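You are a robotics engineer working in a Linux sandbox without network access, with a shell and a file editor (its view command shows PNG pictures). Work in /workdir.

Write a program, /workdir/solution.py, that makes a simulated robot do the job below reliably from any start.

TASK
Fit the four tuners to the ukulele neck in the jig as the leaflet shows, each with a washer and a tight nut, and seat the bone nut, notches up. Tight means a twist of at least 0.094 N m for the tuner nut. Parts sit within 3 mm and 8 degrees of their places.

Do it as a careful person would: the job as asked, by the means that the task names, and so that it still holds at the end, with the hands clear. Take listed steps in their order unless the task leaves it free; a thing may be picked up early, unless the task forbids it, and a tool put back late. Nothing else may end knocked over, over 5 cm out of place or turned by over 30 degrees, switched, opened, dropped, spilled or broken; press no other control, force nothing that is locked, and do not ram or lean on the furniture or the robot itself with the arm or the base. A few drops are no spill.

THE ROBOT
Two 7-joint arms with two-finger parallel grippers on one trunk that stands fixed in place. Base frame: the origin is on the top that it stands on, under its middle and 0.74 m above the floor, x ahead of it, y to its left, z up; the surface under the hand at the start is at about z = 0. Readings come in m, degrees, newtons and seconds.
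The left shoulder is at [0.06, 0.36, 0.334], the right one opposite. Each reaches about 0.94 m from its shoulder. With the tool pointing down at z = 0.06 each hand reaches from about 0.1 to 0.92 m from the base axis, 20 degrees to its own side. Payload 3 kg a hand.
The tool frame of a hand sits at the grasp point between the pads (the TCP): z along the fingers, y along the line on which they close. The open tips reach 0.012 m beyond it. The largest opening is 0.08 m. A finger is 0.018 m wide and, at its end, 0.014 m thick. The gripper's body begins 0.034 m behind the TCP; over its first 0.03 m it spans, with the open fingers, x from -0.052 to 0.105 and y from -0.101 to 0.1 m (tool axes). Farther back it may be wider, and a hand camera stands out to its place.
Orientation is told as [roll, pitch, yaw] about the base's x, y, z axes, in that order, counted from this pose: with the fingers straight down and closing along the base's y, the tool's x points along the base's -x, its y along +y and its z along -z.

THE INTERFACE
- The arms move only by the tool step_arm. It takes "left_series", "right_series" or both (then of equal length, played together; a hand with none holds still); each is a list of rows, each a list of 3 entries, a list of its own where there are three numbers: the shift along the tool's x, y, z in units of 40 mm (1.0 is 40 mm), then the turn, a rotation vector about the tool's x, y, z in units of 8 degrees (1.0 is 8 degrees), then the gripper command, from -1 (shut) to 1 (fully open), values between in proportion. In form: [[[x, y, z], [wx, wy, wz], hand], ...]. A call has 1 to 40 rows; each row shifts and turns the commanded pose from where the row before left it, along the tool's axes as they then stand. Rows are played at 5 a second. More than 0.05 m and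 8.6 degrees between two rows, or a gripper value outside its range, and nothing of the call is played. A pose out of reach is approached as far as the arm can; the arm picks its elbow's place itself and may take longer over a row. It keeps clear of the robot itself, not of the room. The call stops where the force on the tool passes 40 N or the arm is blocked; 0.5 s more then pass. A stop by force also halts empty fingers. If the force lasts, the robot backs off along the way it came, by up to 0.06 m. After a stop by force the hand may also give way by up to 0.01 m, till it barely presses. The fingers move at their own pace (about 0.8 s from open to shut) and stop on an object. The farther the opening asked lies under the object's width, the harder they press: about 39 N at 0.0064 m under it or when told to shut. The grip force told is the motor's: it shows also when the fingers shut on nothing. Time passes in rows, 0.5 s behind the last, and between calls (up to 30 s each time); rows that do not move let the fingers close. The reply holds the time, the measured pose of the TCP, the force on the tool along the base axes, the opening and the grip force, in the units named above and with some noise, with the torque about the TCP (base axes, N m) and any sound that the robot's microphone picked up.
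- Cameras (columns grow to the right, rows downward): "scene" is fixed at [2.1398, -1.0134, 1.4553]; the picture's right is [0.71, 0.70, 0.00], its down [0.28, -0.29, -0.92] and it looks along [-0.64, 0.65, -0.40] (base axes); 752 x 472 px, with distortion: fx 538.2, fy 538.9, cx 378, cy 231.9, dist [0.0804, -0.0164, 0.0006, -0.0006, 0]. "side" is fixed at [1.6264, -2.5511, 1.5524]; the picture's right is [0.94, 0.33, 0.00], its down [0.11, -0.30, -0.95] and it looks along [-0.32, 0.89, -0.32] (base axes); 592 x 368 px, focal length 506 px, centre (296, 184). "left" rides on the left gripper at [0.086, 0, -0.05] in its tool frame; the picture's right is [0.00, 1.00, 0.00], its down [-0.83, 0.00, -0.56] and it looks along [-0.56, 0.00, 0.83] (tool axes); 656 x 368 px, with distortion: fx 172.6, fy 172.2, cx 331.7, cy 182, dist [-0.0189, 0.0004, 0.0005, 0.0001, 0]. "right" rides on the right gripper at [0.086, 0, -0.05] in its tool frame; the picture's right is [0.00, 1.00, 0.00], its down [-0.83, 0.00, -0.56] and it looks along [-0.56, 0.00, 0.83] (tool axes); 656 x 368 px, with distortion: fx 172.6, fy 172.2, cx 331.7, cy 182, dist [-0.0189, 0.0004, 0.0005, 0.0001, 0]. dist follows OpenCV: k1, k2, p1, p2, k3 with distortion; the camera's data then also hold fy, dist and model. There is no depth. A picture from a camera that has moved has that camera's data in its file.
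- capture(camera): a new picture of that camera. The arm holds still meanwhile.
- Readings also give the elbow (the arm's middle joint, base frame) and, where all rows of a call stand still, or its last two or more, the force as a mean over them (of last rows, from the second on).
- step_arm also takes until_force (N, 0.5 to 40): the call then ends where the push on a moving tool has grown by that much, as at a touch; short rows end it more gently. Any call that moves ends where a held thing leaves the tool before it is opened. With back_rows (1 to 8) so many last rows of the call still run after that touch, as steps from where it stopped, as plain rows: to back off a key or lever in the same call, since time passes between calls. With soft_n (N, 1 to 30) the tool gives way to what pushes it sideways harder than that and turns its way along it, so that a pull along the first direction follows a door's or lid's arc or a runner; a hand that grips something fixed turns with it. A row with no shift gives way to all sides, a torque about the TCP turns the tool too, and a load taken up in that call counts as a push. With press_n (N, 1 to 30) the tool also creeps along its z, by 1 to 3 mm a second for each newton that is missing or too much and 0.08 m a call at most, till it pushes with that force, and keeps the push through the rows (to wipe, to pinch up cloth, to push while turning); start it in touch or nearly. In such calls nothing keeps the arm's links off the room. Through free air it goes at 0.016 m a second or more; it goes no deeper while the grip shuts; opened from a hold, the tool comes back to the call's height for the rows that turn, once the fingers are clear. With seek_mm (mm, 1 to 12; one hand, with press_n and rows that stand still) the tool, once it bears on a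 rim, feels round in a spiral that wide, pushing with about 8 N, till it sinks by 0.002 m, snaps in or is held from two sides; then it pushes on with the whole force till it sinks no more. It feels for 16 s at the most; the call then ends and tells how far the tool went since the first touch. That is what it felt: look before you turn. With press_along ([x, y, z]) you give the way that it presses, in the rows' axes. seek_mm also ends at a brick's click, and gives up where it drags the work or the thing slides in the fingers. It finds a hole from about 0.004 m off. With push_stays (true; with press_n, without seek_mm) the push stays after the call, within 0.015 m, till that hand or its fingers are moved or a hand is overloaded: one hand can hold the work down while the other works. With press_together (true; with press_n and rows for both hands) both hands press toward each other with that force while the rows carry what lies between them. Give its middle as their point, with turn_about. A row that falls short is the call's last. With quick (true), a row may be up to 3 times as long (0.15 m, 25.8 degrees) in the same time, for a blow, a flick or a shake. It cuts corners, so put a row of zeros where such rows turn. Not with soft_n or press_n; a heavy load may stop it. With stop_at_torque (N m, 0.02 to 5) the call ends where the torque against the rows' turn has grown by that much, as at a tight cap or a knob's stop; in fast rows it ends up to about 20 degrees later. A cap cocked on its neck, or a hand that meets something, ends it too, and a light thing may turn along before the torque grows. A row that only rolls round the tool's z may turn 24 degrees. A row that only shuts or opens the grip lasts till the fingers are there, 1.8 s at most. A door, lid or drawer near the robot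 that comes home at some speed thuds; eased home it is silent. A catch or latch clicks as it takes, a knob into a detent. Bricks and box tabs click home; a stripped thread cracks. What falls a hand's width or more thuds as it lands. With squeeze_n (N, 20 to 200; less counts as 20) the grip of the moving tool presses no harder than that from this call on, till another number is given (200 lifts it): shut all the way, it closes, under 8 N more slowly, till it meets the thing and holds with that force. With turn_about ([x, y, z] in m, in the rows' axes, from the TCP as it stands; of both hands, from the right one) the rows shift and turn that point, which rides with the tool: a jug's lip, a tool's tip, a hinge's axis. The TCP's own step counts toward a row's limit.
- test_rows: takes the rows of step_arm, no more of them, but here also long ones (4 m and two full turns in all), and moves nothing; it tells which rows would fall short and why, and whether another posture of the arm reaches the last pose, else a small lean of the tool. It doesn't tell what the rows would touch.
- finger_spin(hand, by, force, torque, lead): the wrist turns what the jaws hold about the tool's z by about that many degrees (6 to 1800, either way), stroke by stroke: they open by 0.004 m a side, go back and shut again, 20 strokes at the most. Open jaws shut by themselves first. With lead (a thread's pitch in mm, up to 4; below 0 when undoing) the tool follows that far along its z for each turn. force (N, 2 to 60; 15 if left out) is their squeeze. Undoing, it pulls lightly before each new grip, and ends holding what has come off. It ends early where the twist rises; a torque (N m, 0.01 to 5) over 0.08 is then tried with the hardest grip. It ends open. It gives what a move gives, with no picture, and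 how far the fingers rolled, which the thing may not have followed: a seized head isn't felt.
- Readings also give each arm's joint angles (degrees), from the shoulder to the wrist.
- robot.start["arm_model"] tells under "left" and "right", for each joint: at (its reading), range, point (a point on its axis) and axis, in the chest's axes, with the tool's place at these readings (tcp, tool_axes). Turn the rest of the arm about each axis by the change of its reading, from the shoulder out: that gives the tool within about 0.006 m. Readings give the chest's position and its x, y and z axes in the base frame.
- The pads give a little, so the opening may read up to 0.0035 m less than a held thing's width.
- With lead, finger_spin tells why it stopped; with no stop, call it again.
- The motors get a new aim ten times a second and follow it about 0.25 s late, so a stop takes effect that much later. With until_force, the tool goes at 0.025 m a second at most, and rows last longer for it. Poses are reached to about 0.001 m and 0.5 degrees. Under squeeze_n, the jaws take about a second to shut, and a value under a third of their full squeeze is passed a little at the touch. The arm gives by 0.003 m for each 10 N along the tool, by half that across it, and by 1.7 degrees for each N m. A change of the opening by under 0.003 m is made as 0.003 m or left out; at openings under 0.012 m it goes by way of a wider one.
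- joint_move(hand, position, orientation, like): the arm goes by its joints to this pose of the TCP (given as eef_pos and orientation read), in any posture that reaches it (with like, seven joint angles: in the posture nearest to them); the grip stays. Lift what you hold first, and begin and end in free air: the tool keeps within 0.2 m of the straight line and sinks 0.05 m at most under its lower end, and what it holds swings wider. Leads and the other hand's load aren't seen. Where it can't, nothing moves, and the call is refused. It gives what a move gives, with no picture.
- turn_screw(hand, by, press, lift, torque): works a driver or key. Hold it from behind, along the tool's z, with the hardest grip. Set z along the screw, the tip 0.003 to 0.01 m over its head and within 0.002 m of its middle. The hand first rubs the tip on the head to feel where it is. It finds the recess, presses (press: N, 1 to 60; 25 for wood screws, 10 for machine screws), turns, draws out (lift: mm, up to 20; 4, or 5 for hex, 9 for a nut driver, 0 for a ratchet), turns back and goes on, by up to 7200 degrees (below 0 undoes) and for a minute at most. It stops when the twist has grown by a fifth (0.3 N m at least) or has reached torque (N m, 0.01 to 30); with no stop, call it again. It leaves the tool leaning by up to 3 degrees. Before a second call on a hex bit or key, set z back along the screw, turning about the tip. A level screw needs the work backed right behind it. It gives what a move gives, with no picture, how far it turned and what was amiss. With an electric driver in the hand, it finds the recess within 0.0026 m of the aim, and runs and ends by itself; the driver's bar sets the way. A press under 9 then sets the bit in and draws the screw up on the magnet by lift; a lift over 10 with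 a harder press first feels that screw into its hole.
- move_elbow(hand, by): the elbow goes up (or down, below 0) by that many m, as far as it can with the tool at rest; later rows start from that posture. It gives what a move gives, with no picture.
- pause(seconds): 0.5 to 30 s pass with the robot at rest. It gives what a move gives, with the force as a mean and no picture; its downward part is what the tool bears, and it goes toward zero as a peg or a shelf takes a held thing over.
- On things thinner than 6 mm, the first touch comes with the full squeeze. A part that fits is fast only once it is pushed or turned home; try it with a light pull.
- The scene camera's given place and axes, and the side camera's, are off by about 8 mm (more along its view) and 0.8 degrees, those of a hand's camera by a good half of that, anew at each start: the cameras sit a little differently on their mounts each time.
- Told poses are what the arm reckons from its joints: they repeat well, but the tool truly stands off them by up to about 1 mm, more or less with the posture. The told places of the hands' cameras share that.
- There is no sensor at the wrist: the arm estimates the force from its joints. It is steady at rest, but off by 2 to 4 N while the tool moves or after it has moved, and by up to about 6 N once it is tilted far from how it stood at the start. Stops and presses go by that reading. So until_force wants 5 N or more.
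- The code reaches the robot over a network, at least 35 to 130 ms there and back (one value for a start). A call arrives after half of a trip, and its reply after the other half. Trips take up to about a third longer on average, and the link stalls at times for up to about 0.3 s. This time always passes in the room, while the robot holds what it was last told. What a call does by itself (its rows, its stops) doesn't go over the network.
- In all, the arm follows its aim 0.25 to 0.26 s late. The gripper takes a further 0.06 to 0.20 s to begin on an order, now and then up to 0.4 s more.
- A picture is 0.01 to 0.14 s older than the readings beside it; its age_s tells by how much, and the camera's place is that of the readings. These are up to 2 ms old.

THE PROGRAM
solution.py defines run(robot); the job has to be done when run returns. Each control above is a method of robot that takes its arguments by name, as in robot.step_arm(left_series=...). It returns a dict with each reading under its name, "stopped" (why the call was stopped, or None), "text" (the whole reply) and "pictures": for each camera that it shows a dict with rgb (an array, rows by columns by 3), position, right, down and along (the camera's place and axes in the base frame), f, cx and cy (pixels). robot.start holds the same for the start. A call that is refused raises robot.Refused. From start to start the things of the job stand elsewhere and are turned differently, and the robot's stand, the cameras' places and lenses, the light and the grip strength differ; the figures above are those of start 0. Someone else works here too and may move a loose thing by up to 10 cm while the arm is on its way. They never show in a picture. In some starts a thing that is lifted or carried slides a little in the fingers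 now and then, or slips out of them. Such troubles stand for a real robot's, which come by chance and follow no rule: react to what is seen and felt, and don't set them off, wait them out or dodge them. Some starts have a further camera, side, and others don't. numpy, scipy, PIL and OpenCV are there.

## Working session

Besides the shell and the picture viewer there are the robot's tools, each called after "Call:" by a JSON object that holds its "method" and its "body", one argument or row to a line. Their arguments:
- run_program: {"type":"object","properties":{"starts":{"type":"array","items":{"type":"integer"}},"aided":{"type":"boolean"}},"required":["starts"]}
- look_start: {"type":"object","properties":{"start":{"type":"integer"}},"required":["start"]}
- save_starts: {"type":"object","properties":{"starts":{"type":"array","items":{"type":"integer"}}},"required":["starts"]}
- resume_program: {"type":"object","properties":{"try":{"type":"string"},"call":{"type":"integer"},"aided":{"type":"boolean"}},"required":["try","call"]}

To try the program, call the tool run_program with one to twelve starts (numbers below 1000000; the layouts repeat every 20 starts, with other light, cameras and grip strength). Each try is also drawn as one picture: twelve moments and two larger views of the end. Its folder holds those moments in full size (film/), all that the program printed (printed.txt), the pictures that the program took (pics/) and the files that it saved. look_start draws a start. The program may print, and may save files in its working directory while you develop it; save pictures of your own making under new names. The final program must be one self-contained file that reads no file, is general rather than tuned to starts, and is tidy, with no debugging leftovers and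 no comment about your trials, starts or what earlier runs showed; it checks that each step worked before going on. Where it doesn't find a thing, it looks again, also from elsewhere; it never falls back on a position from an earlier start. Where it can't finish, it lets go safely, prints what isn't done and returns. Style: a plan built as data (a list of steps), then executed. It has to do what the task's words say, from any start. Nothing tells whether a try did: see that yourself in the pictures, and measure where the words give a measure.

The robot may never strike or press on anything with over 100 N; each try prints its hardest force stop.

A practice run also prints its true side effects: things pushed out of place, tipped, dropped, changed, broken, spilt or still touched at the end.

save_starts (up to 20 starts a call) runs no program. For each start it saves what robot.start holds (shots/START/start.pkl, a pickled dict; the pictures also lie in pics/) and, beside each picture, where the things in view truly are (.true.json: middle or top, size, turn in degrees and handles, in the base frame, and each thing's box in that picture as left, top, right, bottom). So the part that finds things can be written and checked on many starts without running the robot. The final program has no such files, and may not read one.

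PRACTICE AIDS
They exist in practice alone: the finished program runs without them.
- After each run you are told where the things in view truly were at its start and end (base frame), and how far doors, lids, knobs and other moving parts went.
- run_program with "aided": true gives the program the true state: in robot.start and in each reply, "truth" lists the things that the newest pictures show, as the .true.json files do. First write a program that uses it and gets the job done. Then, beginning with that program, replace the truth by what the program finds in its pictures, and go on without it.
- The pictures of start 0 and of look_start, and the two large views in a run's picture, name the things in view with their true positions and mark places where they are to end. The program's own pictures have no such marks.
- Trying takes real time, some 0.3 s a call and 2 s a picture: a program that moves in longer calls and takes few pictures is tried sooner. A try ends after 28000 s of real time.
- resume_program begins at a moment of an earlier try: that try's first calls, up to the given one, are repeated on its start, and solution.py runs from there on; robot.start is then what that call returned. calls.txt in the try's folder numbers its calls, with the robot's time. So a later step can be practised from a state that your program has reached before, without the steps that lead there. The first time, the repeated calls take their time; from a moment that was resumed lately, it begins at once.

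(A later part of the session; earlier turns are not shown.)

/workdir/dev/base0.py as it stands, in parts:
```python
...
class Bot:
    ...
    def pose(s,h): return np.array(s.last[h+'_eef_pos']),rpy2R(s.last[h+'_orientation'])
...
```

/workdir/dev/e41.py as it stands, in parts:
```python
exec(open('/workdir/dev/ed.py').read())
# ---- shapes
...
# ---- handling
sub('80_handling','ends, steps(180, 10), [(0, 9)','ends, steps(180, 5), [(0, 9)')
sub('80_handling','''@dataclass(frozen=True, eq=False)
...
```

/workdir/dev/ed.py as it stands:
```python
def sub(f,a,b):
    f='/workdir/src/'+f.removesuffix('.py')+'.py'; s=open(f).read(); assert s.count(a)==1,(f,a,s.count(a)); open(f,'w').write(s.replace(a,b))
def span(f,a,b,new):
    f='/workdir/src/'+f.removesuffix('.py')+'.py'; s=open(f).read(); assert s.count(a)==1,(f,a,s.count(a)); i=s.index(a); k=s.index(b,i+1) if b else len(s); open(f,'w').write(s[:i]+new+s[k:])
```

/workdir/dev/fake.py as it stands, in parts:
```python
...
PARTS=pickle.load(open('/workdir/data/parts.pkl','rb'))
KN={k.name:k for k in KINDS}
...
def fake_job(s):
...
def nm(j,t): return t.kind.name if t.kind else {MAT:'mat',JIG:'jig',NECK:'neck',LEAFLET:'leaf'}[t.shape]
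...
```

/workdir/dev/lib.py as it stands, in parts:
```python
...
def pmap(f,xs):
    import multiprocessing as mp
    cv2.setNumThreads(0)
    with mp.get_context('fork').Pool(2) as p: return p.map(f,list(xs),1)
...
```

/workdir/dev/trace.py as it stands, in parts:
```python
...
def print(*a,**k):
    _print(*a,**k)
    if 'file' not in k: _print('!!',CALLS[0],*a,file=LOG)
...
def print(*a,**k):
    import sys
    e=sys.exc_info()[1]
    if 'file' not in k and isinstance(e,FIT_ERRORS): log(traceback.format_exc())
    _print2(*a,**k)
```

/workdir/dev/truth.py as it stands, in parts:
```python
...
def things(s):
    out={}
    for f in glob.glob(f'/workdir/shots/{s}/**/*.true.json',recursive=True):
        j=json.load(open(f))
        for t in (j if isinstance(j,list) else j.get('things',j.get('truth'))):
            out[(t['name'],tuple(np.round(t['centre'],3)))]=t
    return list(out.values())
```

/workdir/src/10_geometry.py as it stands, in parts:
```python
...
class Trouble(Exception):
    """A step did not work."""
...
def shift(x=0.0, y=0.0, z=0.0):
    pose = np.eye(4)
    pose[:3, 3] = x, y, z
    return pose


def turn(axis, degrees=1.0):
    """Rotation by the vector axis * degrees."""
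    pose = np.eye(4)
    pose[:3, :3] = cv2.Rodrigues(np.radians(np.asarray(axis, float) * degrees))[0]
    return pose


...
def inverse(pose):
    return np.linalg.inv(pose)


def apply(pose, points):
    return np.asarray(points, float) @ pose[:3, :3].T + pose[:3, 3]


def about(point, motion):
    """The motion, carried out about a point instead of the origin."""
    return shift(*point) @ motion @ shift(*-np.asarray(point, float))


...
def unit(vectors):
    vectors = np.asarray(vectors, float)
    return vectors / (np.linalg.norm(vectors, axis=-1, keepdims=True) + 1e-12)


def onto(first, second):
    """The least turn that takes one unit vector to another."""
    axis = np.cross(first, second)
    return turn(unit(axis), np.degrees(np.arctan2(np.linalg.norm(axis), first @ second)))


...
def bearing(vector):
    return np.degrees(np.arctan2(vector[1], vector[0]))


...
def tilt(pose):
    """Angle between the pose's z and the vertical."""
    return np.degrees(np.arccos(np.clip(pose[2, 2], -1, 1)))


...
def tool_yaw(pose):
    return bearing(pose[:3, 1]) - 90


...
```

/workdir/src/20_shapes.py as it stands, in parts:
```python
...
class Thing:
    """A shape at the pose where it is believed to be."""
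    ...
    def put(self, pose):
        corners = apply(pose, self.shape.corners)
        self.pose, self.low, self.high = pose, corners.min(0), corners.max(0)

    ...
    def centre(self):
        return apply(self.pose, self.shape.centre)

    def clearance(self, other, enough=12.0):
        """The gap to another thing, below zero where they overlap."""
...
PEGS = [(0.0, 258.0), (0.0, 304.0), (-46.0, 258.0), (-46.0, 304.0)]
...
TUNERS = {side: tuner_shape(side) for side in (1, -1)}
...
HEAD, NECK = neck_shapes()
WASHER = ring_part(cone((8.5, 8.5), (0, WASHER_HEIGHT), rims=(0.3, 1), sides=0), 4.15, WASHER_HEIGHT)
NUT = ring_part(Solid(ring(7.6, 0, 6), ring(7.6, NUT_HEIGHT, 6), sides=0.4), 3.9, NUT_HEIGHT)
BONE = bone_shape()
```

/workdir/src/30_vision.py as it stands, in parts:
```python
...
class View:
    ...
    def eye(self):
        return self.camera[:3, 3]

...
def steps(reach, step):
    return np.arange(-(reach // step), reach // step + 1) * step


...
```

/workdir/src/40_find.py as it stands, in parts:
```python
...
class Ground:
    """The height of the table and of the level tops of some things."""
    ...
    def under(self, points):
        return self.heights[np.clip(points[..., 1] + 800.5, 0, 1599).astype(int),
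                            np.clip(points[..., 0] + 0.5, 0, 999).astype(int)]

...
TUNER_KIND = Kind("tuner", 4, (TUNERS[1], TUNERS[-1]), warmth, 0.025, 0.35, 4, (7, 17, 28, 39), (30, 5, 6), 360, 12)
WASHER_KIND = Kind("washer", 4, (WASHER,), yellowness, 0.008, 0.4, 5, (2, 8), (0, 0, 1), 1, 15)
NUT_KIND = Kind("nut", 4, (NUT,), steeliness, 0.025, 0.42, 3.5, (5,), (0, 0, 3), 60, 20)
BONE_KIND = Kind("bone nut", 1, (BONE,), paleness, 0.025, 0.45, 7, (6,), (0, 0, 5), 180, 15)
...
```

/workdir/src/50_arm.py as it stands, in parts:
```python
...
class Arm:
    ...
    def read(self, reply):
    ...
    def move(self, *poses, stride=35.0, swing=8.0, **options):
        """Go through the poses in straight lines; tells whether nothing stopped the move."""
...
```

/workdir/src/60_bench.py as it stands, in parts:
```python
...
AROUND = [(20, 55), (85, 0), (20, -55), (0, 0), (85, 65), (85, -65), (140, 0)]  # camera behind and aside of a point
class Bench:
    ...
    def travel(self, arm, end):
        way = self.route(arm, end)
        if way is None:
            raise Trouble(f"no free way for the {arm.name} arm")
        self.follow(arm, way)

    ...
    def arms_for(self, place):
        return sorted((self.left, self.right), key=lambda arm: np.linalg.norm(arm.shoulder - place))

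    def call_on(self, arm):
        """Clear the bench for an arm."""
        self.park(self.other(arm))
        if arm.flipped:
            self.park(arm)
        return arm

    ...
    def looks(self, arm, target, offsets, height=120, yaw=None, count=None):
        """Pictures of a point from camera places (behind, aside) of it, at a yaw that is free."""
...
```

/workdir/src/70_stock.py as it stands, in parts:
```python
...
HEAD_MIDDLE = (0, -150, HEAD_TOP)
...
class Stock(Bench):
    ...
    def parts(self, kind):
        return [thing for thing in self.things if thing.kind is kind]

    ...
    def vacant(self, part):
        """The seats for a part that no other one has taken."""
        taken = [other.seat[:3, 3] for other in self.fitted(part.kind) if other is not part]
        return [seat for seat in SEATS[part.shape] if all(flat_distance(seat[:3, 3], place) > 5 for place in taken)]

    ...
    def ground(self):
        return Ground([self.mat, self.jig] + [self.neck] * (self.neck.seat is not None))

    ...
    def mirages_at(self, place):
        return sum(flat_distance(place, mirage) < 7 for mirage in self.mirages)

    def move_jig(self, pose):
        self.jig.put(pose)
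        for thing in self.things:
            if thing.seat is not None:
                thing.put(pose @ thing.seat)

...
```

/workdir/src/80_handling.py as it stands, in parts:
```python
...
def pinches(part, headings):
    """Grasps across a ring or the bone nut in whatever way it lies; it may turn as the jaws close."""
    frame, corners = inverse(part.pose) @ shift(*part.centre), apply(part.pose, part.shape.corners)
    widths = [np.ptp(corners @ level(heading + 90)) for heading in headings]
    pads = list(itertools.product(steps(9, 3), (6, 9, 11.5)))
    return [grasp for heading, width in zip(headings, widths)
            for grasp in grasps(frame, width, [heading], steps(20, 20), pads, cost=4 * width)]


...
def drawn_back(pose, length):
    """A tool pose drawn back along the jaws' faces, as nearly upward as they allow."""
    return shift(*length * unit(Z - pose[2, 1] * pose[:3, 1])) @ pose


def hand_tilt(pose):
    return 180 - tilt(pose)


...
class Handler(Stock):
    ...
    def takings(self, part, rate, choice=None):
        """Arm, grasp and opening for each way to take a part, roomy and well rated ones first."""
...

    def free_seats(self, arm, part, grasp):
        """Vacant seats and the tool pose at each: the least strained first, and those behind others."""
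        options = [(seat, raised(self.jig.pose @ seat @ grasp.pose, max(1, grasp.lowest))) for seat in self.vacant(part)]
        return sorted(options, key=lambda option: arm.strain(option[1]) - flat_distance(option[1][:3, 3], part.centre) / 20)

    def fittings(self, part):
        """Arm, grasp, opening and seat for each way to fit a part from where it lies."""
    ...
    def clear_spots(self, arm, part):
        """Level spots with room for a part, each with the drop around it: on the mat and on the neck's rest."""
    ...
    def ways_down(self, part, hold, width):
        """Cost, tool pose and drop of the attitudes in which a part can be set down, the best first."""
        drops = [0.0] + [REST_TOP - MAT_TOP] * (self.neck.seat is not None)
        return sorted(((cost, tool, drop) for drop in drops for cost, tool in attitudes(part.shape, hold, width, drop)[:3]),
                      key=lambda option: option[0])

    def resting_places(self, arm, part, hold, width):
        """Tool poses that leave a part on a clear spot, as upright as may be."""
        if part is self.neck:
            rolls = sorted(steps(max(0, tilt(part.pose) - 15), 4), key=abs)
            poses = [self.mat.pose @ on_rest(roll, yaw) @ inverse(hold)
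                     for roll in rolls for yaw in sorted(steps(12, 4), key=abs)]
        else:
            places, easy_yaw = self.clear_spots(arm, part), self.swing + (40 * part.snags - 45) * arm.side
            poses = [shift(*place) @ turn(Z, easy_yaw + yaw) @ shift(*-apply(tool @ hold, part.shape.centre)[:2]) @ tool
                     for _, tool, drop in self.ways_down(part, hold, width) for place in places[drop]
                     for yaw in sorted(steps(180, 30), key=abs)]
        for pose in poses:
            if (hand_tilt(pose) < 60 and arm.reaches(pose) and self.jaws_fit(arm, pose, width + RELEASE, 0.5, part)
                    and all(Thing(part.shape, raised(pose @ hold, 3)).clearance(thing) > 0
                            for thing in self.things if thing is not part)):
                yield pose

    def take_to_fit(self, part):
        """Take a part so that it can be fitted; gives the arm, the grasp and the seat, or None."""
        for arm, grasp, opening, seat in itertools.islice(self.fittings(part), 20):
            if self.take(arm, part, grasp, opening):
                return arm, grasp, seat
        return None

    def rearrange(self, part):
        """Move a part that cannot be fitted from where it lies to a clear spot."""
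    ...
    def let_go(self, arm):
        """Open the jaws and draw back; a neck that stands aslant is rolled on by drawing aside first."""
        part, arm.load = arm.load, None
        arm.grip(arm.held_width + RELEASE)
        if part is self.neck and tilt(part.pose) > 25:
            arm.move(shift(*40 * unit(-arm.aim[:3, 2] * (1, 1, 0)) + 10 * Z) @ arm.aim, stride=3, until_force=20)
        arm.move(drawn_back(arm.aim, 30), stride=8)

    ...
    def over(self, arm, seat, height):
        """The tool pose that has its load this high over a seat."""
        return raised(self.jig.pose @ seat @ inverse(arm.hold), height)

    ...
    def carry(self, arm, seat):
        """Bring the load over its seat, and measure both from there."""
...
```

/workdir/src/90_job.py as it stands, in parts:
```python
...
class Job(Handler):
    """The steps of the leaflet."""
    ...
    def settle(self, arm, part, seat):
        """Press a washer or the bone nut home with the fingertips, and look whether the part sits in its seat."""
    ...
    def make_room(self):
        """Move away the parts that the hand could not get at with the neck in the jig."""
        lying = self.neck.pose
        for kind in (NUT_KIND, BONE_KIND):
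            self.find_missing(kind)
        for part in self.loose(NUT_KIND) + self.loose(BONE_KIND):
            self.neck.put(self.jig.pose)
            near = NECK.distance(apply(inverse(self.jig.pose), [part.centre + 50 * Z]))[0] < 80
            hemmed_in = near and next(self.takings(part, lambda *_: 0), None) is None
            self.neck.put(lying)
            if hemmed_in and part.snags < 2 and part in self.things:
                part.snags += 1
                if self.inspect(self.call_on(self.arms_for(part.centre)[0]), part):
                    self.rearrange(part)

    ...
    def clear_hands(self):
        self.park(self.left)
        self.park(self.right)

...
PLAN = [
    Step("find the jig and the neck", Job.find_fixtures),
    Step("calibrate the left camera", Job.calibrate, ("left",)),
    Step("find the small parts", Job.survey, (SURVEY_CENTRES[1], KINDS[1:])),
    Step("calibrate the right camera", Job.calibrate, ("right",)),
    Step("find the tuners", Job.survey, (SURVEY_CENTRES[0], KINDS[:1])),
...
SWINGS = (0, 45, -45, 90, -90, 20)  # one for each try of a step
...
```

View /workdir/v/a.png

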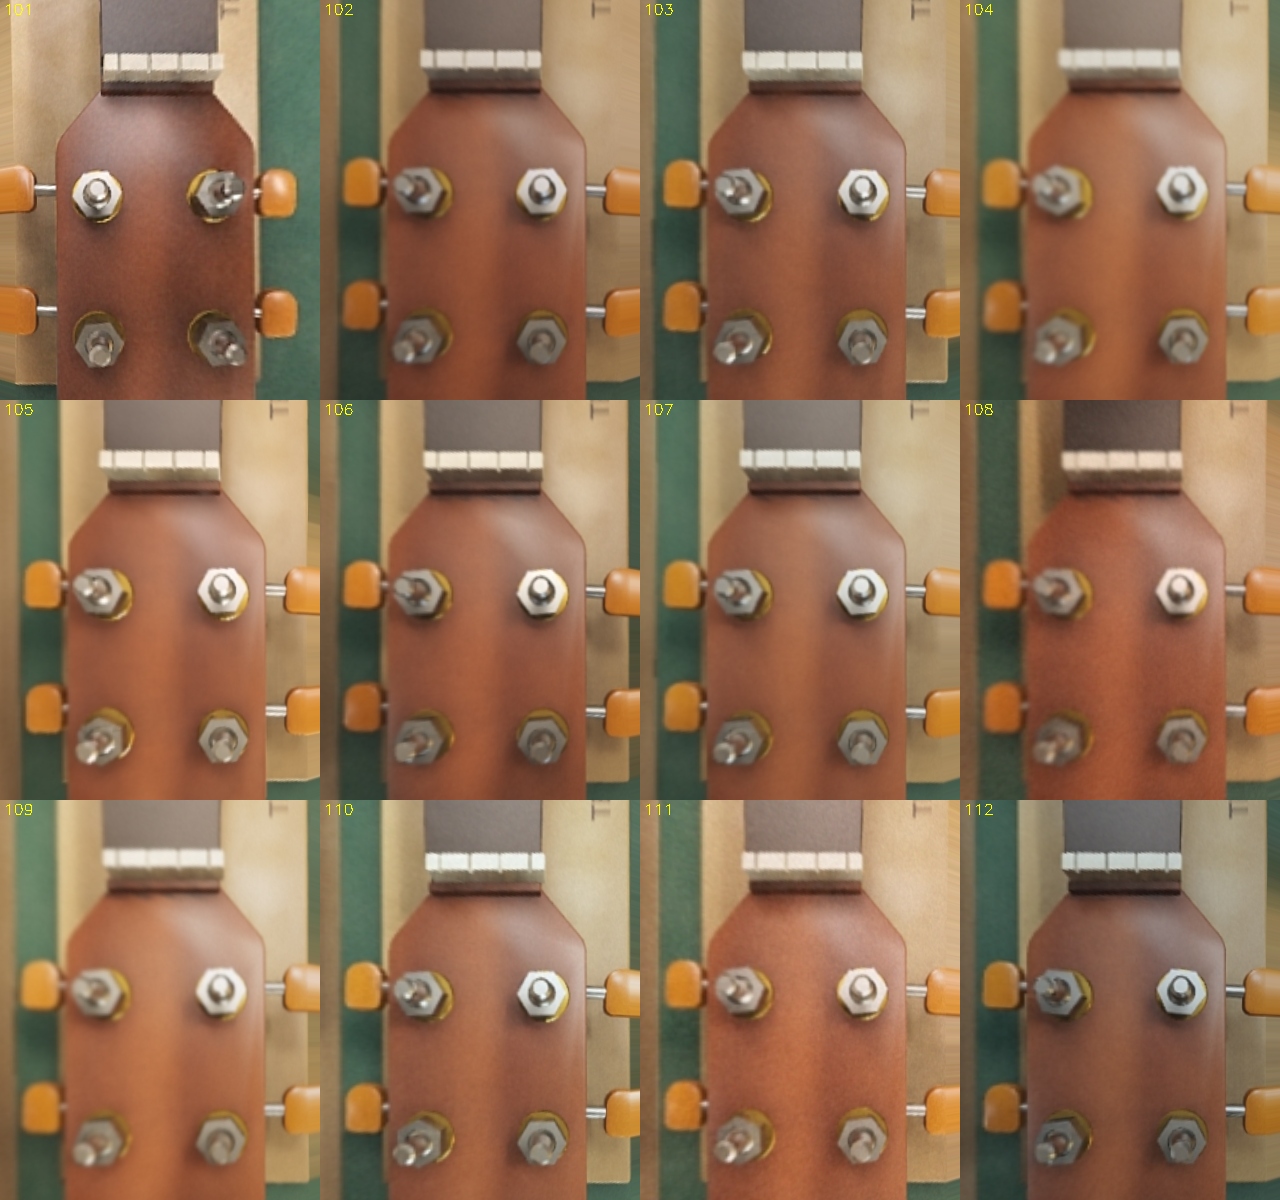

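View /workdir/runs/042_start109/film.png

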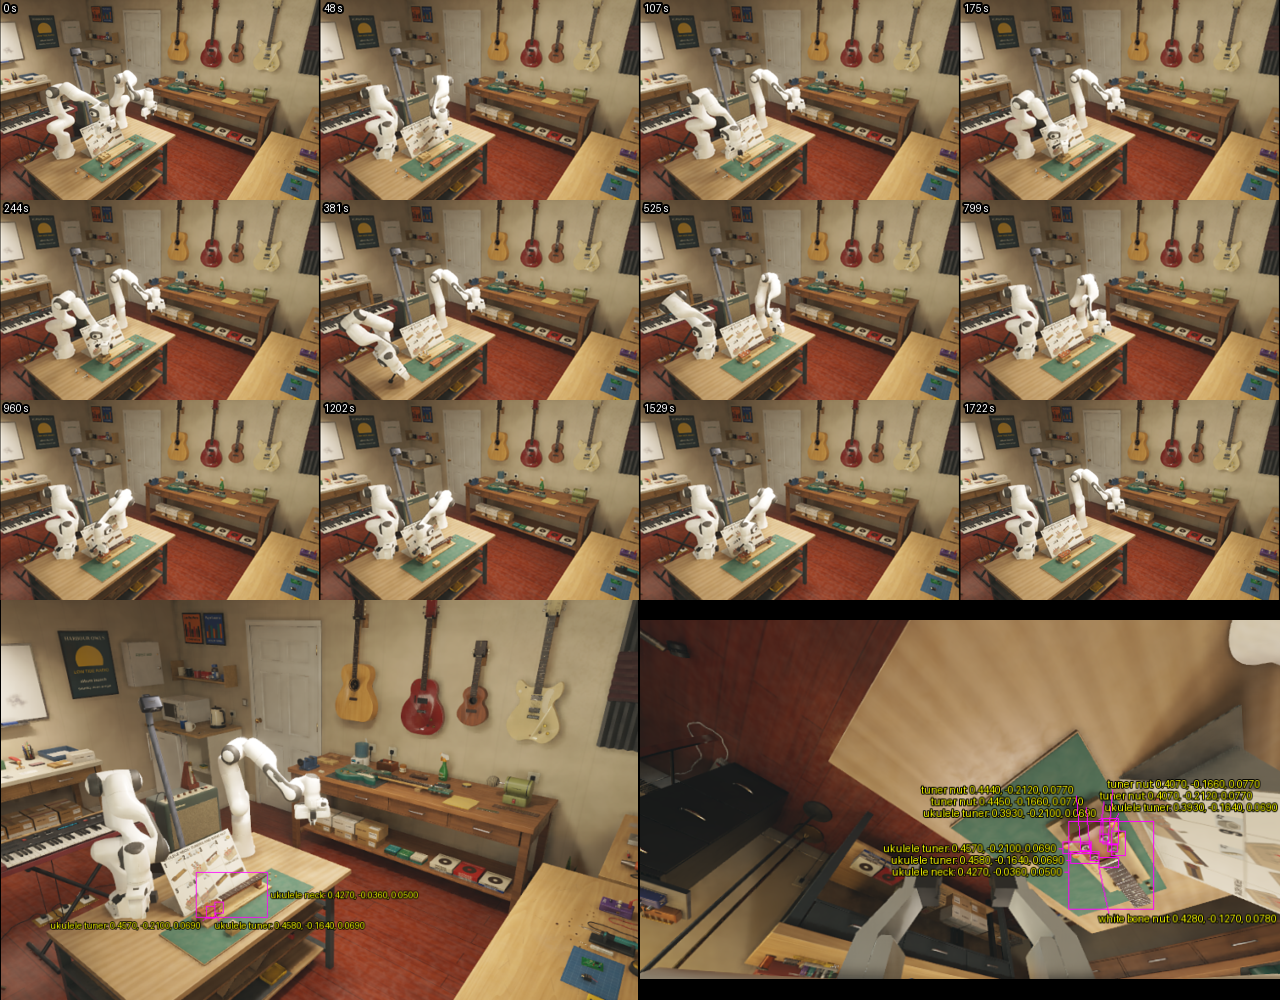

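```bash
cd /workdir && for d in runs/04[12]_*; do echo -n "${d#runs/}: "; awk '/== 19/,/== 20/' $d/log.txt | grep "tap\|look" | tail -2 | cut -c1-90 | tr -s ' ' | tr '\n' ' '; echo; done | sed 's/bone nut//; s/look [0-9]*//; s/moved.*//'; grep -h "spin" runs/042_start101/log.txt | head -12
```

```text
041_start11:  tap (-0.2 -0.6 -0.3)    (-0.0 -87.9 72.2) y90 t2 s0.65 true+0.9 
041_start17:  tap (0.1 -0.0 0.0)    (0.6 -88.2 73.0) y91 t0 s0.72 true+0.7 
041_start20:  tap (0.1 -0.2 0.5)    (0.0 -87.3 72.6) y90 t7 s0.68 true+0.6 
041_start23:  tap (0.5 0.3 1.2)    (0.7 -87.9 73.0) y91 t0 s0.72 true+0.7 
041_start24:  tap (-0.7 -0.2 0.5)    (-0.6 -88.0 73.0) y90 t0 s0.69 true+0.1 
041_start25:  tap (-0.1 -0.3 0.6)    (-0.1 -87.5 73.0) y-90 t0 s0.69 true+0.6 
041_start27: 
041_start28:  tap (0.4 0.2 0.7)    (0.7 -88.1 72.2) y90 t0 s0.72 true+0.9 
041_start33:  tap (-0.4 -0.2 1.2)    (-0.2 -88.1 73.0) y90 t0 s0.65 true+0.9 
041_start37:  tap (0.3 0.2 0.4)    (-0.3 -88.1 73.0) y89 t0 s0.71 true+0.3 
041_start38:  tap (0.0 -0.1 1.2)    (-0.2 -88.2 72.1) y-90 t1 s0.68 true+0.9 
041_start9:  tap (0.1 -0.5 0.2)    (-0.3 -87.8 72.5) y90 t2 s0.70 true+0.9 
042_start101:  tap (0.0 -0.2 -0.1)    (0.8 -88.9 72.1) y90 t3 s0.67 true+1.9 
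042_start102:  tap (0.0 -0.3 -0.1)    (0.1 -88.3 73.0) y90 t0 s0.72 true+1.2 
042_start103:  tap (0.7 -0.2 -0.3)    (0.6 -88.4 73.0) y-90 t0 s0.70 true+0.2 
042_start104:  tap (0.1 -0.1 0.3)    (-0.0 -88.3 73.0) y90 t0 s0.62 true+0.8 
042_start105:  tap (0.3 -0.4 1.3)    (-0.2 -88.2 73.0) y90 t0 s0.71 true+0.7 
042_start106:  tap (0.6 -0.2 -0.1)    (0.8 -87.7 73.0) y90 t0 s0.72 true+0.1 
042_start107:  tap (0.3 0.5 -0.2)    (-0.0 -88.0 73.0) y90 t0 s0.70 true+1.0 
042_start108:  tap (0.1 0.1 0.4)    (1.0 -88.2 73.0) y-90 t0 s0.68 true+0.8 
042_start109:  tap (0.9 0.1 0.3)    (1.1 -88.1 73.0) y90 t0 s0.63 true+0.4 
042_start110:  tap (0.6 0.1 0.8)    (1.2 -87.9 71.8) y90 t2 s0.71 true+1.2 
042_start111:  tap (-0.1 0.0 0.2)    (0.4 -88.5 72.3) y-90 t1 s0.68 true+0.9 
042_start112:  tap (0.2 -0.5 0.4)    (0.4 -88.2 73.0) y-90 t0 s0.75 true+0.5 
   spin 720.0 (405.2 -62.9 92.8) 
   spin 720.0 (404.7 -63.1 89.6) 
   spin 720.0 (404.8 -63.0 89.6) 
   spin 18.0 (405.0 -62.7 87.5) the twist at the wrist rose to the torque asked fo
   spin 2.0 (404.8 -63.1 87.3) the twist at the wrist rose to the torque asked fo
   spin 720.0 (442.7 -62.8 91.9) 
   spin 720.0 (442.2 -62.9 90.0) 
   spin 720.0 (441.7 -62.8 87.4) 
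   spin 18.0 (442.3 -63.1 86.9) the twist at the wrist rose to the torque asked fo
   spin 2.0 (442.3 -63.5 86.7) the twist at the wrist rose to the torque asked fo
   spin 720.0 (404.6 -17.7 93.5) 
   spin 720.0 (404.1 -16.5 90.1) 
```

```bash
cd /workdir && cat > dev/x.py <<'E'
exec(open('/workdir/dev/fake.py').read())
import collections
rows=collections.defaultdict(list); mind=[]
for s in range(20):
    j=fake_job(s); M=inverse(j.mat.pose)
    print(s,f"mat {j.mat.pose[0,3]:.0f},{j.mat.pose[1,3]:.0f} leaf",np.round((M@j.leaflet.pose)[:2,3]),'neck',np.round(apply(M@j.neck.pose,NECK.centre)),round(bearing((M@j.neck.pose)[:3,0])),end=' | ')
    P=[t for t in j.things[4:] if t.kind is not WASHER_KIND]
    for t in P: rows[t.kind.name].append([*apply(M,t.centre)[:2],*t.centre[:2],tilt(t.pose)])
    print('gap %.0f'%min(a.clearance(b,60) for a in P for b in P if a is not b),'leafgap %.0f'%min(a.clearance(j.leaflet,150) for a in P),'jiggap %.0f'%min(a.clearance(j.jig,150) for a in P),'neckgap %.0f'%min(a.clearance(j.neck,150) for a in P))
for k,v in rows.items(): v=np.array(v); print(k,len(v),'rel',v[:,:2].min(0).round(),v[:,:2].max(0).round(),'abs',v[:,2:4].min(0).round(),v[:,2:4].max(0).round(),'tilts',np.sort(v[:,4][v[:,4]>4]).round())
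E
OMP_NUM_THREADS=1 python3 dev/x.py
```

```text
0 mat 375,-40 leaf [-210.  -12.] neck [165.   2.  39.] 0 | gap 53 leafgap 58 jiggap 29 neckgap 27
1 mat 425,110 leaf [-205.    2.] neck [185. -98.  36.] 174 | gap 24 leafgap 38 jiggap 29 neckgap 40
2 mat 425,10 leaf [-213.   18.] neck [165.   2.  39.] 0 | gap 48 leafgap 63 jiggap 45 neckgap 41
3 mat 425,-40 leaf [-213.   -7.] neck [165.   3.  39.] 0 | gap 20 leafgap 90 jiggap 82 neckgap 28
4 mat 375,-40 leaf [-210.   49.] neck [138. -41.  39.] -6 | gap 27 leafgap 41 jiggap 44 neckgap 68
5 mat 426,-90 leaf [-211.   12.] neck [207.  15.  23.] 6 | gap 33 leafgap 70 jiggap 34 neckgap 79
6 mat 375,60 leaf [-205.    3.] neck [165.   2.  38.] 0 | gap 15 leafgap 118 jiggap 40 neckgap 45
7 mat 426,9 leaf [-212.   17.] neck [182.  38.  23.] 18 | gap 25 leafgap 37 jiggap 17 neckgap 94
8 mat 376,-40 leaf [-207.  -16.] neck [165.   2.  39.] 0 | gap 56 leafgap 27 jiggap 25 neckgap 48
9 mat 425,-40 leaf [-205.   -0.] neck [165.   2.  38.] 0 | gap 43 leafgap 95 jiggap 14 neckgap 37
10 mat 375,-40 leaf [-206.   71.] neck [165.   2.  39.] 0 | gap 46 leafgap 83 jiggap 46 neckgap 26
11 mat 375,10 leaf [-205.   -1.] neck [165.   2.  39.] 0 | gap 20 leafgap 133 jiggap 13 neckgap 70
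12 mat 375,60 leaf [-205.    4.] neck [198. -93.  38.] 1 | gap 16 leafgap 49 jiggap 21 neckgap 70
13 mat 425,-39 leaf [-205.   -1.] neck [165.   2.  39.] 0 | gap 38 leafgap 58 jiggap 57 neckgap 26
14 mat 426,9 leaf [-211.   27.] neck [165.   2.  38.] 0 | gap 19 leafgap 40 jiggap 15 neckgap 85
15 mat 425,-40 leaf [-208.   17.] neck [165.   2.  39.] 0 | gap 14 leafgap 76 jiggap 39 neckgap 30
16 mat 426,7 leaf [-211.   15.] neck [147. -98.  39.] 179 | gap 24 leafgap 65 jiggap 15 neckgap 57
17 mat 425,109 leaf [-208.   -1.] neck [180.  68.  38.] 2 | gap 38 leafgap 57 jiggap 46 neckgap 58
18 mat 376,-39 leaf [-207.   23.] neck [165.   1.  39.] 0 | gap 27 leafgap 84 jiggap 34 neckgap 17
19 mat 425,10 leaf [-210.   26.] neck [165.   2.  39.] 0 | gap 23 leafgap 107 jiggap 48 neckgap 44
tuner 79 rel [-132. -411.] [ 200. -232.] abs [ 243. -478.] [ 625. -151.] tilts [ 10.  14.  15.  16.  16.  16.  17.  18.  18.  20.  23.  26.  30.  89.  90.  90.  90.  90. 104.]
bone nut 20 rel [-81. 245.] [235. 395.] abs [298. 204.] [659. 472.] tilts [16. 17. 28. 38. 90.]
nut 77 rel [-112.  250.] [226. 396.] abs [297. 162.] [647. 501.] tilts []
```

```bash
cd /workdir && cat > dev/synth.py <<'E'
exec(open('/workdir/dev/fake.py').read())
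import sys
LYING=[(KN[k].shapes[side<0],pose) for s in range(20) for k,side,pose,*r in PARTS[s] if k=='tuner' and tilt(pose)>80]
def synth(n):
    R=np.random.default_rng(n); j=fake_job(n%20); M0=j.mat.pose
    M=shift(R.choice([375,425]),R.choice([-90,-40,10,60,110])); old=j.things; j.things=old[:4]
    j.leaflet.put(M@inverse(M0)@j.leaflet.pose); j.neck.put(M@inverse(M0)@j.neck.pose); j.mat.put(M); j.jig.put(M)
    for x,y in PEGS: j.things.append(Thing(WASHER,M@shift(x,y,18),WASHER_KIND,.8))
    G=Ground([j.mat])
    for kind,shape in [(TUNER_KIND,TUNERS[s]) for s in (1,-1,1,-1)]+[(BONE_KIND,BONE)]+[(NUT_KIND,NUT)]*4:
        u=R.random()
        while True:
            lo,hi=((-135,-415),(205,-228)) if kind is TUNER_KIND else ((-115,245),(235,400))
            rot=np.eye(4)
            if kind is TUNER_KIND and u<.1:
                c=[p for s,p in LYING if s is shape]; rot=c[R.integers(len(c))].copy(); rot[:3,3]=0
            if kind is BONE_KIND and u<.12: rot=turn(Y,90*R.choice([-1,1]))
            pose=shift(*apply(M,[*R.uniform(lo,hi),0]))@turn(Z,R.uniform(0,360))@rot@shift(*-shape.centre)
            pose=G.settle(shape,pose[None])[0]; t=Thing(shape,pose,kind,.5)
            C=apply(pose,shape.corners); low=C[C[:,2]<C[:,2].min()+9.5]
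            if np.ptp(G.under(low))>1: continue
            if t.clearance(j.leaflet,40)>25 and t.clearance(j.jig,40)>13 and t.clearance(j.neck,40)>15 and all(t.clearance(o,40)>(3 if o.kind is WASHER_KIND else 14) for o in j.things[4:]) and np.hypot(*t.centre[:2])>280: break
        j.things.append(t)
    return j
def one(s):
    j=synth(s); bad=''; t00=time.time(); j.clear_hands(); M=inverse(j.mat.pose)
    for part in j.parts(TUNER_KIND)+[j.neck]+j.parts(WASHER_KIND)+j.parts(NUT_KIND)+j.parts(BONE_KIND):
        was=f" {nm(j,part)} rel{apply(M,part.centre)[:2].round()} t{tilt(part.pose):.0f} y{bearing(part.pose[:3,0]):.0f}"
        try:
            if part is j.neck: j.inspect=lambda *a:True; j.make_room()
            for k in range(8):
                t=j.take_to_fit(part)
                if t: break
                j.rearrange(part); part.snags+=1
                if part.kind:
                    c=part.centre
                    if tilt(part.pose)<27: p=about(c,onto(part.pose[:3,2],Z))@part.pose
                    else: p=about(c,turn(unit(np.cross(Z,part.pose[:3,2])),90-tilt(part.pose)))@part.pose
                    part.put(j.ground().settle(part.shape,p[None])[0])
            else: bad+=was+' NONE'; continue
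            if k>2: bad+=was+f' k{k}'
            arm,grasp,seat=t
            if part.kind: j.carry(arm,seat)
            arm.move(j.over(arm,seat,max(0,grasp.lowest))); j.let_go(arm); part.seat=seat; j.move_jig(j.jig.pose)
        except Trouble as e:
            bad+=was+f' <{e}>'; j.left.load=j.right.load=None
    if bad: print(s,j.mat.pose[:2,3],bad,round(time.time()-t00),flush=True)
if __name__=='__main__' and len(sys.argv)>1: pmap(one,eval(sys.argv[1]))
E
time OMP_NUM_THREADS=1 timeout 575 python3 dev/synth.py 'range(100)'
```

```text
4 [425. 110.]  neck rel[138. -41.] t0 y-6 <there is no room to take hold of the part> 48
16 [425.  10.]  tuner rel[   6. -288.] t89 y174 k3 16
21 [375.  60.]  bone nut rel[118. 204.] t90 y-93 k3 28
30 [375. -40.]  bone nut rel[-75. 268.] t0 y-6 <there is no clear spot to put the part down> 23
46 [425. 110.]  tuner rel[  79. -270.] t90 y-179 k3 16
49 [375. -40.]  tuner rel[ -66. -312.] t90 y27 k3 23
56 [375.  60.]  tuner rel[ 111. -313.] t90 y74 <there is no room to take hold of the part> tuner rel[  67. -251.] t90 y12 k3 14
60 [375. -40.]  tuner rel[ 202. -254.] t90 y-173 NONE 22
61 [375. -40.]  tuner rel[ 100. -386.] t90 y-109 k7 28
64 [425. 110.]  bone nut rel[-96. 377.] t90 y87 k3 18
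83 [425. -40.]  bone nut rel[-110.  274.] t0 y-61 <no free way for the left arm> 7
real	9m35.013s
user	0m1.116s
sys	0m0.041s
```

```bash
cd /workdir && cat > dev/x.py <<'E'
import sys; sys.argv=sys.argv[:1]
exec(open('/workdir/dev/synth.py').read())
def upto(s,stop):
    j=synth(s); j.clear_hands(); M=inverse(j.mat.pose)
    for part in j.parts(TUNER_KIND)+[j.neck]+j.parts(WASHER_KIND)+j.parts(NUT_KIND)+j.parts(BONE_KIND):
        if stop(j,part,apply(M,part.centre)): return j,part
        part.seat=j.vacant(part)[0]; j.move_jig(j.jig.pose)
def near(x,y): return lambda j,p,c: np.hypot(c[0]-x,c[1]-y)<2
j,p=upto(4,lambda j,p,c:p is j.neck); print('4 neck',[(nm(j,t),apply(inverse(j.mat.pose),t.centre)[:2].round()) for t in j.things[4:] if t.seat is None and t.clearance(p,60)<60],p.clearance(j.mat),p.clearance(j.jig)); why(j,p,j.left,True,4)
print(len(list(j.takings(p,lambda *_:0))),len(list(j.fittings(p))))
for s,x,y in ((30,-75,268),(83,-110,274),(56,111,-313)):
    j,p=upto(s,near(x,y)); print(s,nm(j,p),[(nm(j,t),round(t.clearance(p,60))) for t in j.things[1:] if t is not p and t.clearance(p,60)<60],len(list(j.takings(p,lambda *_:0))),len(list(j.fittings(p))))
    why(j,p,j.arms_for(p.centre)[0],False,3)
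E
OMP_NUM_THREADS=1 python3 dev/x.py
```

```text
4 neck [] -0.035786626499913154 23.437668736990986
   ((1.0, 'fing', 'neck'), np.True_, 'tilt 20 yaw -96 w41.629999999999995 wr 501 j7 -62')
   ((1.0, 'fing', 'neck'), np.True_, 'tilt 20 yaw -96 w40.655 wr 511 j7 -60')
   ((1.0, 'fing', 'neck'), np.True_, 'tilt 10 yaw -96 w41.629999999999995 wr 486 j7 -67')
   ((1.0, 'fing', 'neck'), np.True_, 'tilt 10 yaw -96 w41.629999999999995 wr 465 j7 -80')
764 60
30 bone nut [('leaf', 34), ('jig', 37), ('neck', 53)] 38 0
   ((1.0, 'fing', 'bone nut'), np.True_, 'tilt 20 yaw -186 w36 wr 267 j7 -164')
   ((1.0, 'fing', 'bone nut'), np.True_, 'tilt 15 yaw -186 w36 wr 249 j7 -163')
   ((0.7, 'fing', 'mat'), np.True_, 'tilt 10 yaw -186 w36 wr 246 j7 -162')
   ((-14.6, 'fore', 'leaf'), np.False_, 'tilt 20 yaw -186 w36 wr 189 j7 -134')
   ((-18.3, 'hand', 'leaf'), np.False_, 'tilt 20 yaw -186 w36 wr 188 j7 -131')
   ((-20.7, 'fore', 'leaf'), np.False_, 'tilt 15 yaw -186 w36 wr 184 j7 -140')
83 bone nut [('leaf', 44), ('jig', 58)] 15 5
   ((1.0, 'fing', 'bone nut'), np.True_, 'tilt 10 yaw -151 w5 wr 236 j7 -134')
   ((1.0, 'fing', 'bone nut'), np.True_, 'tilt 10 yaw -151 w5 wr 215 j7 -111')
   ((1.0, 'fing', 'bone nut'), np.True_, 'tilt 0 yaw -151 w5 wr 226 j7 -125')
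   ((-4.9, 'fing', 'mat'), np.False_, 'tilt 15 yaw -241 w36 wr 208 j7 126')
   ((-6.4, 'fing', 'mat'), np.False_, 'tilt 15 yaw -241 w36 wr 206 j7 125')
   ((-6.4, 'fing', 'mat'), np.False_, 'tilt 15 yaw -241 w36 wr 202 j7 123')
56 tuner [('neck', 21), ('tuner', 28), ('tuner', 17)] 0 0
   ((-2.1, 'fing', 'tuner'), np.True_, 'tilt 25 yaw 68 w5.6 wr 306 j7 -56')
   ((-2.4, 'fing', 'neck'), np.True_, 'tilt 20 yaw 74 w5.6 wr 320 j7 -40')
   ((-2.4, 'fing', 'neck'), np.True_, 'tilt 20 yaw 74 w5.6 wr 320 j7 -40')
   ((-2.1, 'fing', 'tuner'), np.False_, 'tilt 25 yaw -112 w5.6 wr 306 j7 124')
   ((-2.4, 'fing', 'neck'), np.False_, 'tilt 20 yaw -106 w5.6 wr 320 j7 -220')
   ((-2.4, 'fing', 'neck'), np.False_, 'tilt 20 yaw -106 w5.6 wr 320 j7 -220')
```

```bash
cd /workdir && python3 - <<'E'
s=open('dev/synth.py').read(); s=s[:s.index('def one(s):')]
s+='''
def drop(j,part):
    c=part.centre; up=np.abs(part.pose[2,:3]).argmax()
    if tilt(part.pose)<(27 if part.kind is not NUT_KIND else 60): p=about(c,onto(part.pose[:3,2],Z))@part.pose
    else: p=about(c,turn(unit(np.cross(Z,part.pose[:3,2])),90-tilt(part.pose)))@part.pose
    part.put(j.ground().settle(part.shape,p[None])[0])
def prepare(s):
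    j=synth(s); j.clear_hands(); j.msgs=[]; j.moves=0; M=inverse(j.mat.pose)
    def inspect(arm,part,swing=0):
        j.cur=f"{nm(j,part)}{apply(M,part.centre)[:2].round()} t{tilt(part.pose):.0f}"
        j.looks(arm,part.centre,AROUND,105,tool_yaw(arm.aim)+swing,3); return True
    def done(arm,part,seat,*a):
        if arm.load: j.let_go(arm)
        part.seat=seat; j.move_jig(j.jig.pose)
    def set_aside(arm):
        p=arm.load; Job.set_aside(j,arm); j.moves+=1
        if p.kind: drop(j,p)
    def forget(p): p.snags=0
    def neck():
        for _ in range(3):
            t=j.take_to_fit(j.neck); j.cur='neck'
            if t:
                j.travel(t[0],j.over(t[0],t[2],42)); j.looks(j.right,apply(j.neck.pose,HEAD_MIDDLE),[(60,0)],95,90); t[0].move(j.over(t[0],t[2],0)); return done(t[0],j.neck,t[2])
            j.rearrange(j.neck)
        raise Trouble('neck')
    def recover():
        for arm in (j.left,j.right):
            if arm.pose[2,3]<130: arm.move(drawn_back(arm.aim,45))
        for arm in (j.left,j.right):
            if arm.load: j.set_aside(j.call_on(arm))
    j.inspect=inspect; j.settle=j.tighten=done; j.set_aside=set_aside; j.forget=forget; j.neckstep=neck; j.recover=recover
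    j.insert=lambda arm,seat,low:(j.carry(arm,seat),arm.move(j.over(arm,seat,max(0,low))))
    j.measure_jig=lambda *a:None
    return j
def play(j,stop=None):
    for step in PLAN[5:-1]:
        tr=None
        if stop and stop in step.name: return True
        for j.swing in SWINGS:
            try:
                if tr: j.recover()
                j.neckstep() if 'lower' in step.name else step.action(j,*step.arguments)
                break
            except Trouble as e: tr=e; j.msgs.append(f'{step.name[-8:]}:{j.cur}:{str(e)[:24]}')
        else: return False
    return True
def one(s):
    t0=time.time(); j=prepare(s); ok=play(j)
    if j.msgs or j.moves>6: print(s,'ok' if ok else 'FAIL',j.mat.pose[:2,3],'moves',j.moves,len(j.msgs),list(dict.fromkeys(j.msgs))[:3],round(time.time()-t0),flush=True)
if __name__=='__main__' and len(sys.argv)>1: pmap(one,eval(sys.argv[1]))
'''
open('dev/synth.py','w').write(s)
E
time OMP_NUM_THREADS=1 timeout 575 python3 dev/synth.py '[4,16,21,30,46,49,56,60,61,64,83,1,2]'
```

```text
30 ok [375. -40.] moves 2 1 ['bone nut:bone nut[-75. 268.] t0:there is no clear spot t'] 26
46 ok [425. 110.] moves 6 1 [' tuner 3:tuner[ 142. -420.] t90:the tuner could not be s'] 17
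56 ok [375.  60.] moves 7 2 [' tuner 3:tuner[ 111. -313.] t90:there is no clear spot t', 'he posts:neck:no free place to look fr'] 32
60 ok [375. -40.] moves 8 1 [' tuner 4:tuner[ 142. -300.] t90:the tuner could not be s'] 21
4 FAIL [425. 110.] moves 0 6 ['the neck:nut[-55. 279.] t0:there is no room to take'] 196
64 ok [425. 110.] moves 7 0 [] 19
83 ok [425. -40.] moves 2 1 ['bone nut:bone nut[-110.  274.] t0:no free way for the left'] 8
61 FAIL [375. -40.] moves 24 6 [' tuner 4:tuner[  82. -300.] t90:the tuner could not be s'] 72
1 ok [375.  10.] moves 3 1 ['he posts:neck:no free place to look fr'] 20
real	4m7.609s
user	7m56.238s
sys	0m0.200s
```

```bash
cd /workdir && cat > dev/x.py <<'E'
import sys; sys.argv=sys.argv[:1]
exec(open('/workdir/dev/synth.py').read())
for s in (61,60,46):
  j=prepare(s); t0=Job.take; sa=j.set_aside
  def take(arm,p,g,o):
    r=t0(j,arm,p,g,o); q=p.pose@g.pose
    if r and tilt(p.pose)>40: print(s,'take',arm.name,f"x-axis z {p.pose[2,0]:.2f} y-axis z {p.pose[2,1]*(1 if p.shape is TUNERS[1] else -1):.2f} post bearing {bearing(p.pose[:3,2]):.0f} hand tilt {hand_tilt(q):.0f} yaw {tool_yaw(q):.0f} w{g.width} best{[ (round(c),round(tilt(t@g.hold))) for c,t,d in j.ways_down(p,g.hold,g.width)]}",end=' ')
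    return r
  def set_aside(arm):
    p=arm.load; Job.set_aside(j,arm); j.moves+=1; print('-> t%.0f'%tilt(p.pose),p.centre.round()); drop(j,p)
    if j.moves>9: raise KeyError
  j.take=take; j.set_aside=set_aside
  try: play(j,'make room')
  except KeyError: pass
E
OMP_NUM_THREADS=1 python3 dev/x.py; for d in runs/04[012]_*; do grep -B3 -A1 "set aside tuner" $d/log.txt | grep "look\|take\|set aside" | awk '/set aside/{printf "%s %s -> ", prev, $8; getline; print $9,$8} /look/{prev=$8}' ; done | tr -s ' ' | sort | uniq -c
```

```text
61 take right x-axis z -0.00 y-axis z 1.00 post bearing 161 hand tilt 0 yaw 71 w5.6 best[(180, 90), (182, 90), (182, 90)] -> t90 [ 457. -340.   22.]
61 take right x-axis z -0.00 y-axis z 1.00 post bearing 135 hand tilt 0 yaw 45 w5.6 best[(180, 90), (182, 90), (182, 90)] -> t90 [ 457. -340.   22.]
61 take right x-axis z -0.00 y-axis z 1.00 post bearing 95 hand tilt 0 yaw 5 w5.6 best[(180, 90), (182, 90), (182, 90)] -> t90 [ 457. -340.   22.]
61 take right x-axis z -0.00 y-axis z 1.00 post bearing 85 hand tilt 0 yaw -5 w5.6 best[(180, 90), (182, 90), (182, 90)] -> t90 [ 457. -340.   22.]
61 take right x-axis z -0.00 y-axis z 1.00 post bearing 75 hand tilt 0 yaw -15 w5.6 best[(180, 90), (182, 90), (182, 90)] -> t90 [ 457. -340.   22.]
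61 take right x-axis z -0.00 y-axis z 1.00 post bearing 80 hand tilt 0 yaw -10 w5.6 best[(180, 90), (182, 90), (182, 90)] -> t90 [ 457. -340.   22.]
61 take right x-axis z -0.00 y-axis z 1.00 post bearing 70 hand tilt 0 yaw -20 w5.6 best[(180, 90), (182, 90), (182, 90)] -> t90 [ 457. -340.   22.]
61 take right x-axis z -0.00 y-axis z 1.00 post bearing 60 hand tilt 0 yaw -30 w5.6 best[(180, 90), (182, 90), (182, 90)] -> t90 [ 457. -340.   22.]
61 take right x-axis z -0.00 y-axis z 1.00 post bearing 140 hand tilt 0 yaw 50 w5.6 best[(180, 90), (182, 90), (182, 90)] -> t90 [ 457. -340.   22.]
61 take right x-axis z -0.00 y-axis z 1.00 post bearing 130 hand tilt 0 yaw 40 w5.6 best[(180, 90), (182, 90), (182, 90)] -> t90 [ 457. -340.   22.]
60 take right x-axis z -0.00 y-axis z 1.00 post bearing 97 hand tilt 0 yaw -83 w7.7 best[(86, 35), (95, 40), (104, 45)] -> t35 [ 517. -340.   35.]
60 take right x-axis z 0.00 y-axis z 1.00 post bearing 165 hand tilt 15 yaw -15 w7.7 best[(86, 35), (95, 40), (104, 45)] -> t35 [ 517. -340.   38.]
60 take right x-axis z 0.26 y-axis z 0.97 post bearing 155 hand tilt 0 yaw -25 w7.7 best[(86, 35), (95, 40), (104, 45)] -> t35 [ 517. -340.   38.]
60 take right x-axis z 0.26 y-axis z 0.97 post bearing 145 hand tilt 0 yaw -35 w7.7 best[(86, 35), (95, 40), (104, 45)] -> t35 [ 517. -340.   38.]
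60 take right x-axis z 0.26 y-axis z 0.97 post bearing 105 hand tilt 20 yaw -255 w7.7 best[(80, 35), (82, 30), (89, 40)] -> t35 [ 517. -340.   38.]
60 take right x-axis z 0.26 y-axis z 0.97 post bearing -70 hand tilt 30 yaw -250 w7.7 best[(26, 5), (35, 10), (43, 15)] -> t5 [ 517. -340.   33.]
46 take right x-axis z -0.00 y-axis z 1.00 post bearing 91 hand tilt 10 yaw -269 w7.7 best[(101, 45), (105, 40), (109, 50)] -> t45 [ 495. -334.   24.]
46 take right x-axis z 0.06 y-axis z -1.00 post bearing -71 hand tilt 6 yaw 19 w5.6 best[(180, 90), (182, 90), (182, 90)] -> t90 [ 567. -310.   12.]
46 take right x-axis z 0.00 y-axis z 1.00 post bearing 45 hand tilt 20 yaw 45 w7.7 best[(80, 35), (83, 30), (89, 40)] -> t35 [ 495. -334.   25.]
46 take right x-axis z 0.00 y-axis z -1.00 post bearing -45 hand tilt 40 yaw -45 w7.7 best[(41, 15), (43, 10), (49, 20)] -> t15 [ 567. -310.   23.]
46 take right x-axis z 0.00 y-axis z 1.00 post bearing 5 hand tilt 50 yaw 5 w7.7 best[(25, 5), (29, 10), (37, 15)] -> t5 [ 495. -334.   26.]
      1  t0 -> s0.53 t0
      1  t0 -> s0.58 t0
      1  t15 -> s0.50 t0
      3 t90 t15 -> s0.49 t0
      1 t90 t15 -> s0.52 t0
      3 t90 t15 -> s0.53 t0
      1 t90 t15 -> s0.55 t0
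      1 t90 t15 -> s0.61 t0
      1 t90 t15 -> s0.62 t0
      1 t90 t15 -> s0.63 t0
      1 t90 t90 -> s0.39 t95
      1 t90 t90 -> s0.53 t90
```

```bash
cd /workdir && cat > dev/e42.py <<'E'
exec(open('/workdir/dev/ed.py').read())
span('80_handling','''            places, easy_yaw = self.clear_spots''','''        for pose in poses:
            if (hand_tilt(pose) < 60''','''            places, poses = self.clear_spots(arm, part), []
            for _, tool, drop in self.ways_down(part, hold, width):
                held = tool @ hold
                # a part that will topple is left pointing outward, from where the hand can come at it aslant
                easy_yaw = 30 * arm.side - bearing(held[:3, 2]) if tilt(held) > 25 else -45 * arm.side
                poses += [shift(*place) @ turn(Z, easy_yaw + self.swing + yaw) @ shift(*-apply(held, part.shape.centre)[:2]) @ tool
                          for yaw in sorted(steps(180, 30), key=abs) for place in places[drop]]
''')
span('90_job','''            hemmed_in = near and''','''                part.snags += 1
''','''            hemmed_in = near and not self.can_take(part)
            self.neck.put(lying)
            if hemmed_in and part in self.things and self.can_take(part) and part.snags + self.mirages_at(part.centre) < 2:
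''')
sub('80_handling','''    def free_seats(self''','''    def can_take(self, part):
        return next(self.takings(part, lambda *_: 0), None) is not None

    def free_seats(self''')
E
python3 dev/e42.py; sed -i 's/if kind is TUNER_KIND and u<.1:/if kind is TUNER_KIND and u<float(os.environ.get("LY",.1)):/; s/^import sys$/import sys,os/; s/ok=play(j)/ok=play(j,os.environ.get("STOP"))/' dev/synth.py; time OMP_NUM_THREADS=1 timeout 575 python3 dev/synth.py '[4,16,21,30,46,49,56,60,61,64]';  time LY=.35 STOP='make room' OMP_NUM_THREADS=1 timeout 400 python3 dev/synth.py 'range(200,250)'
```

```text
30 ok [375. -40.] moves 2 1 ['bone nut:bone nut[-75. 268.] t0:there is no clear spot t'] 25
56 ok [375.  60.] moves 6 2 [' tuner 3:tuner[  70. -420.] t90:the tuner could not be s', 'he posts:neck:no free place to look fr'] 20
61 ok [375. -40.] moves 4 1 ['he posts:neck:no free place to look fr'] 15
201 FAIL [375. 110.] moves 1 6 [' tuner 3:tuner[-134. -301.] t89:there is no clear spot t'] 62
212 ok [375.  10.] moves 27 6 [' tuner 3:tuner[  22. -300.] t90:the tuner could not be s', ' tuner 4:tuner[ 106. -264.] t90:the tuner could not be s', ' tuner 4:tuner[  94. -288.] t90:the tuner could not be s'] 42
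213 FAIL [375.  60.] moves 1 7 [' tuner 3:tuner[-125. -331.] t89:there is no room to take', ' tuner 4:tuner[-125. -331.] t89:there is no room to take'] 15
219 ok [375.  60.] moves 6 1 [' tuner 2:tuner[  34. -420.] t90:the tuner could not be s'] 9
221 ok [375.  10.] moves 7 1 [' tuner 2:tuner[  70. -300.] t90:the tuner could not be s'] 12
226 FAIL [425.  60.] moves 0 6 [' tuner 4:tuner[-119. -267.] t89:there is no room to take'] 22
239 FAIL [425. -90.] moves 1 6 [' tuner 4:tuner[ -16. -403.] t104:there is no room to take'] 9
235 FAIL [425.  10.] moves 0 6 [' tuner 4:tuner[-101. -248.] t90:there is no room to take'] 22
244 ok [425. -90.] moves 24 5 [' tuner 4:tuner[ -38. -276.] t90:the tuner could not be s', ' tuner 4:tuner[  22. -288.] t90:the tuner could not be s'] 42
real	1m54.980s
user	3m30.383s
sys	0m0.214s

real	3m8.667s
user	5m51.930s
sys	0m0.157s
```

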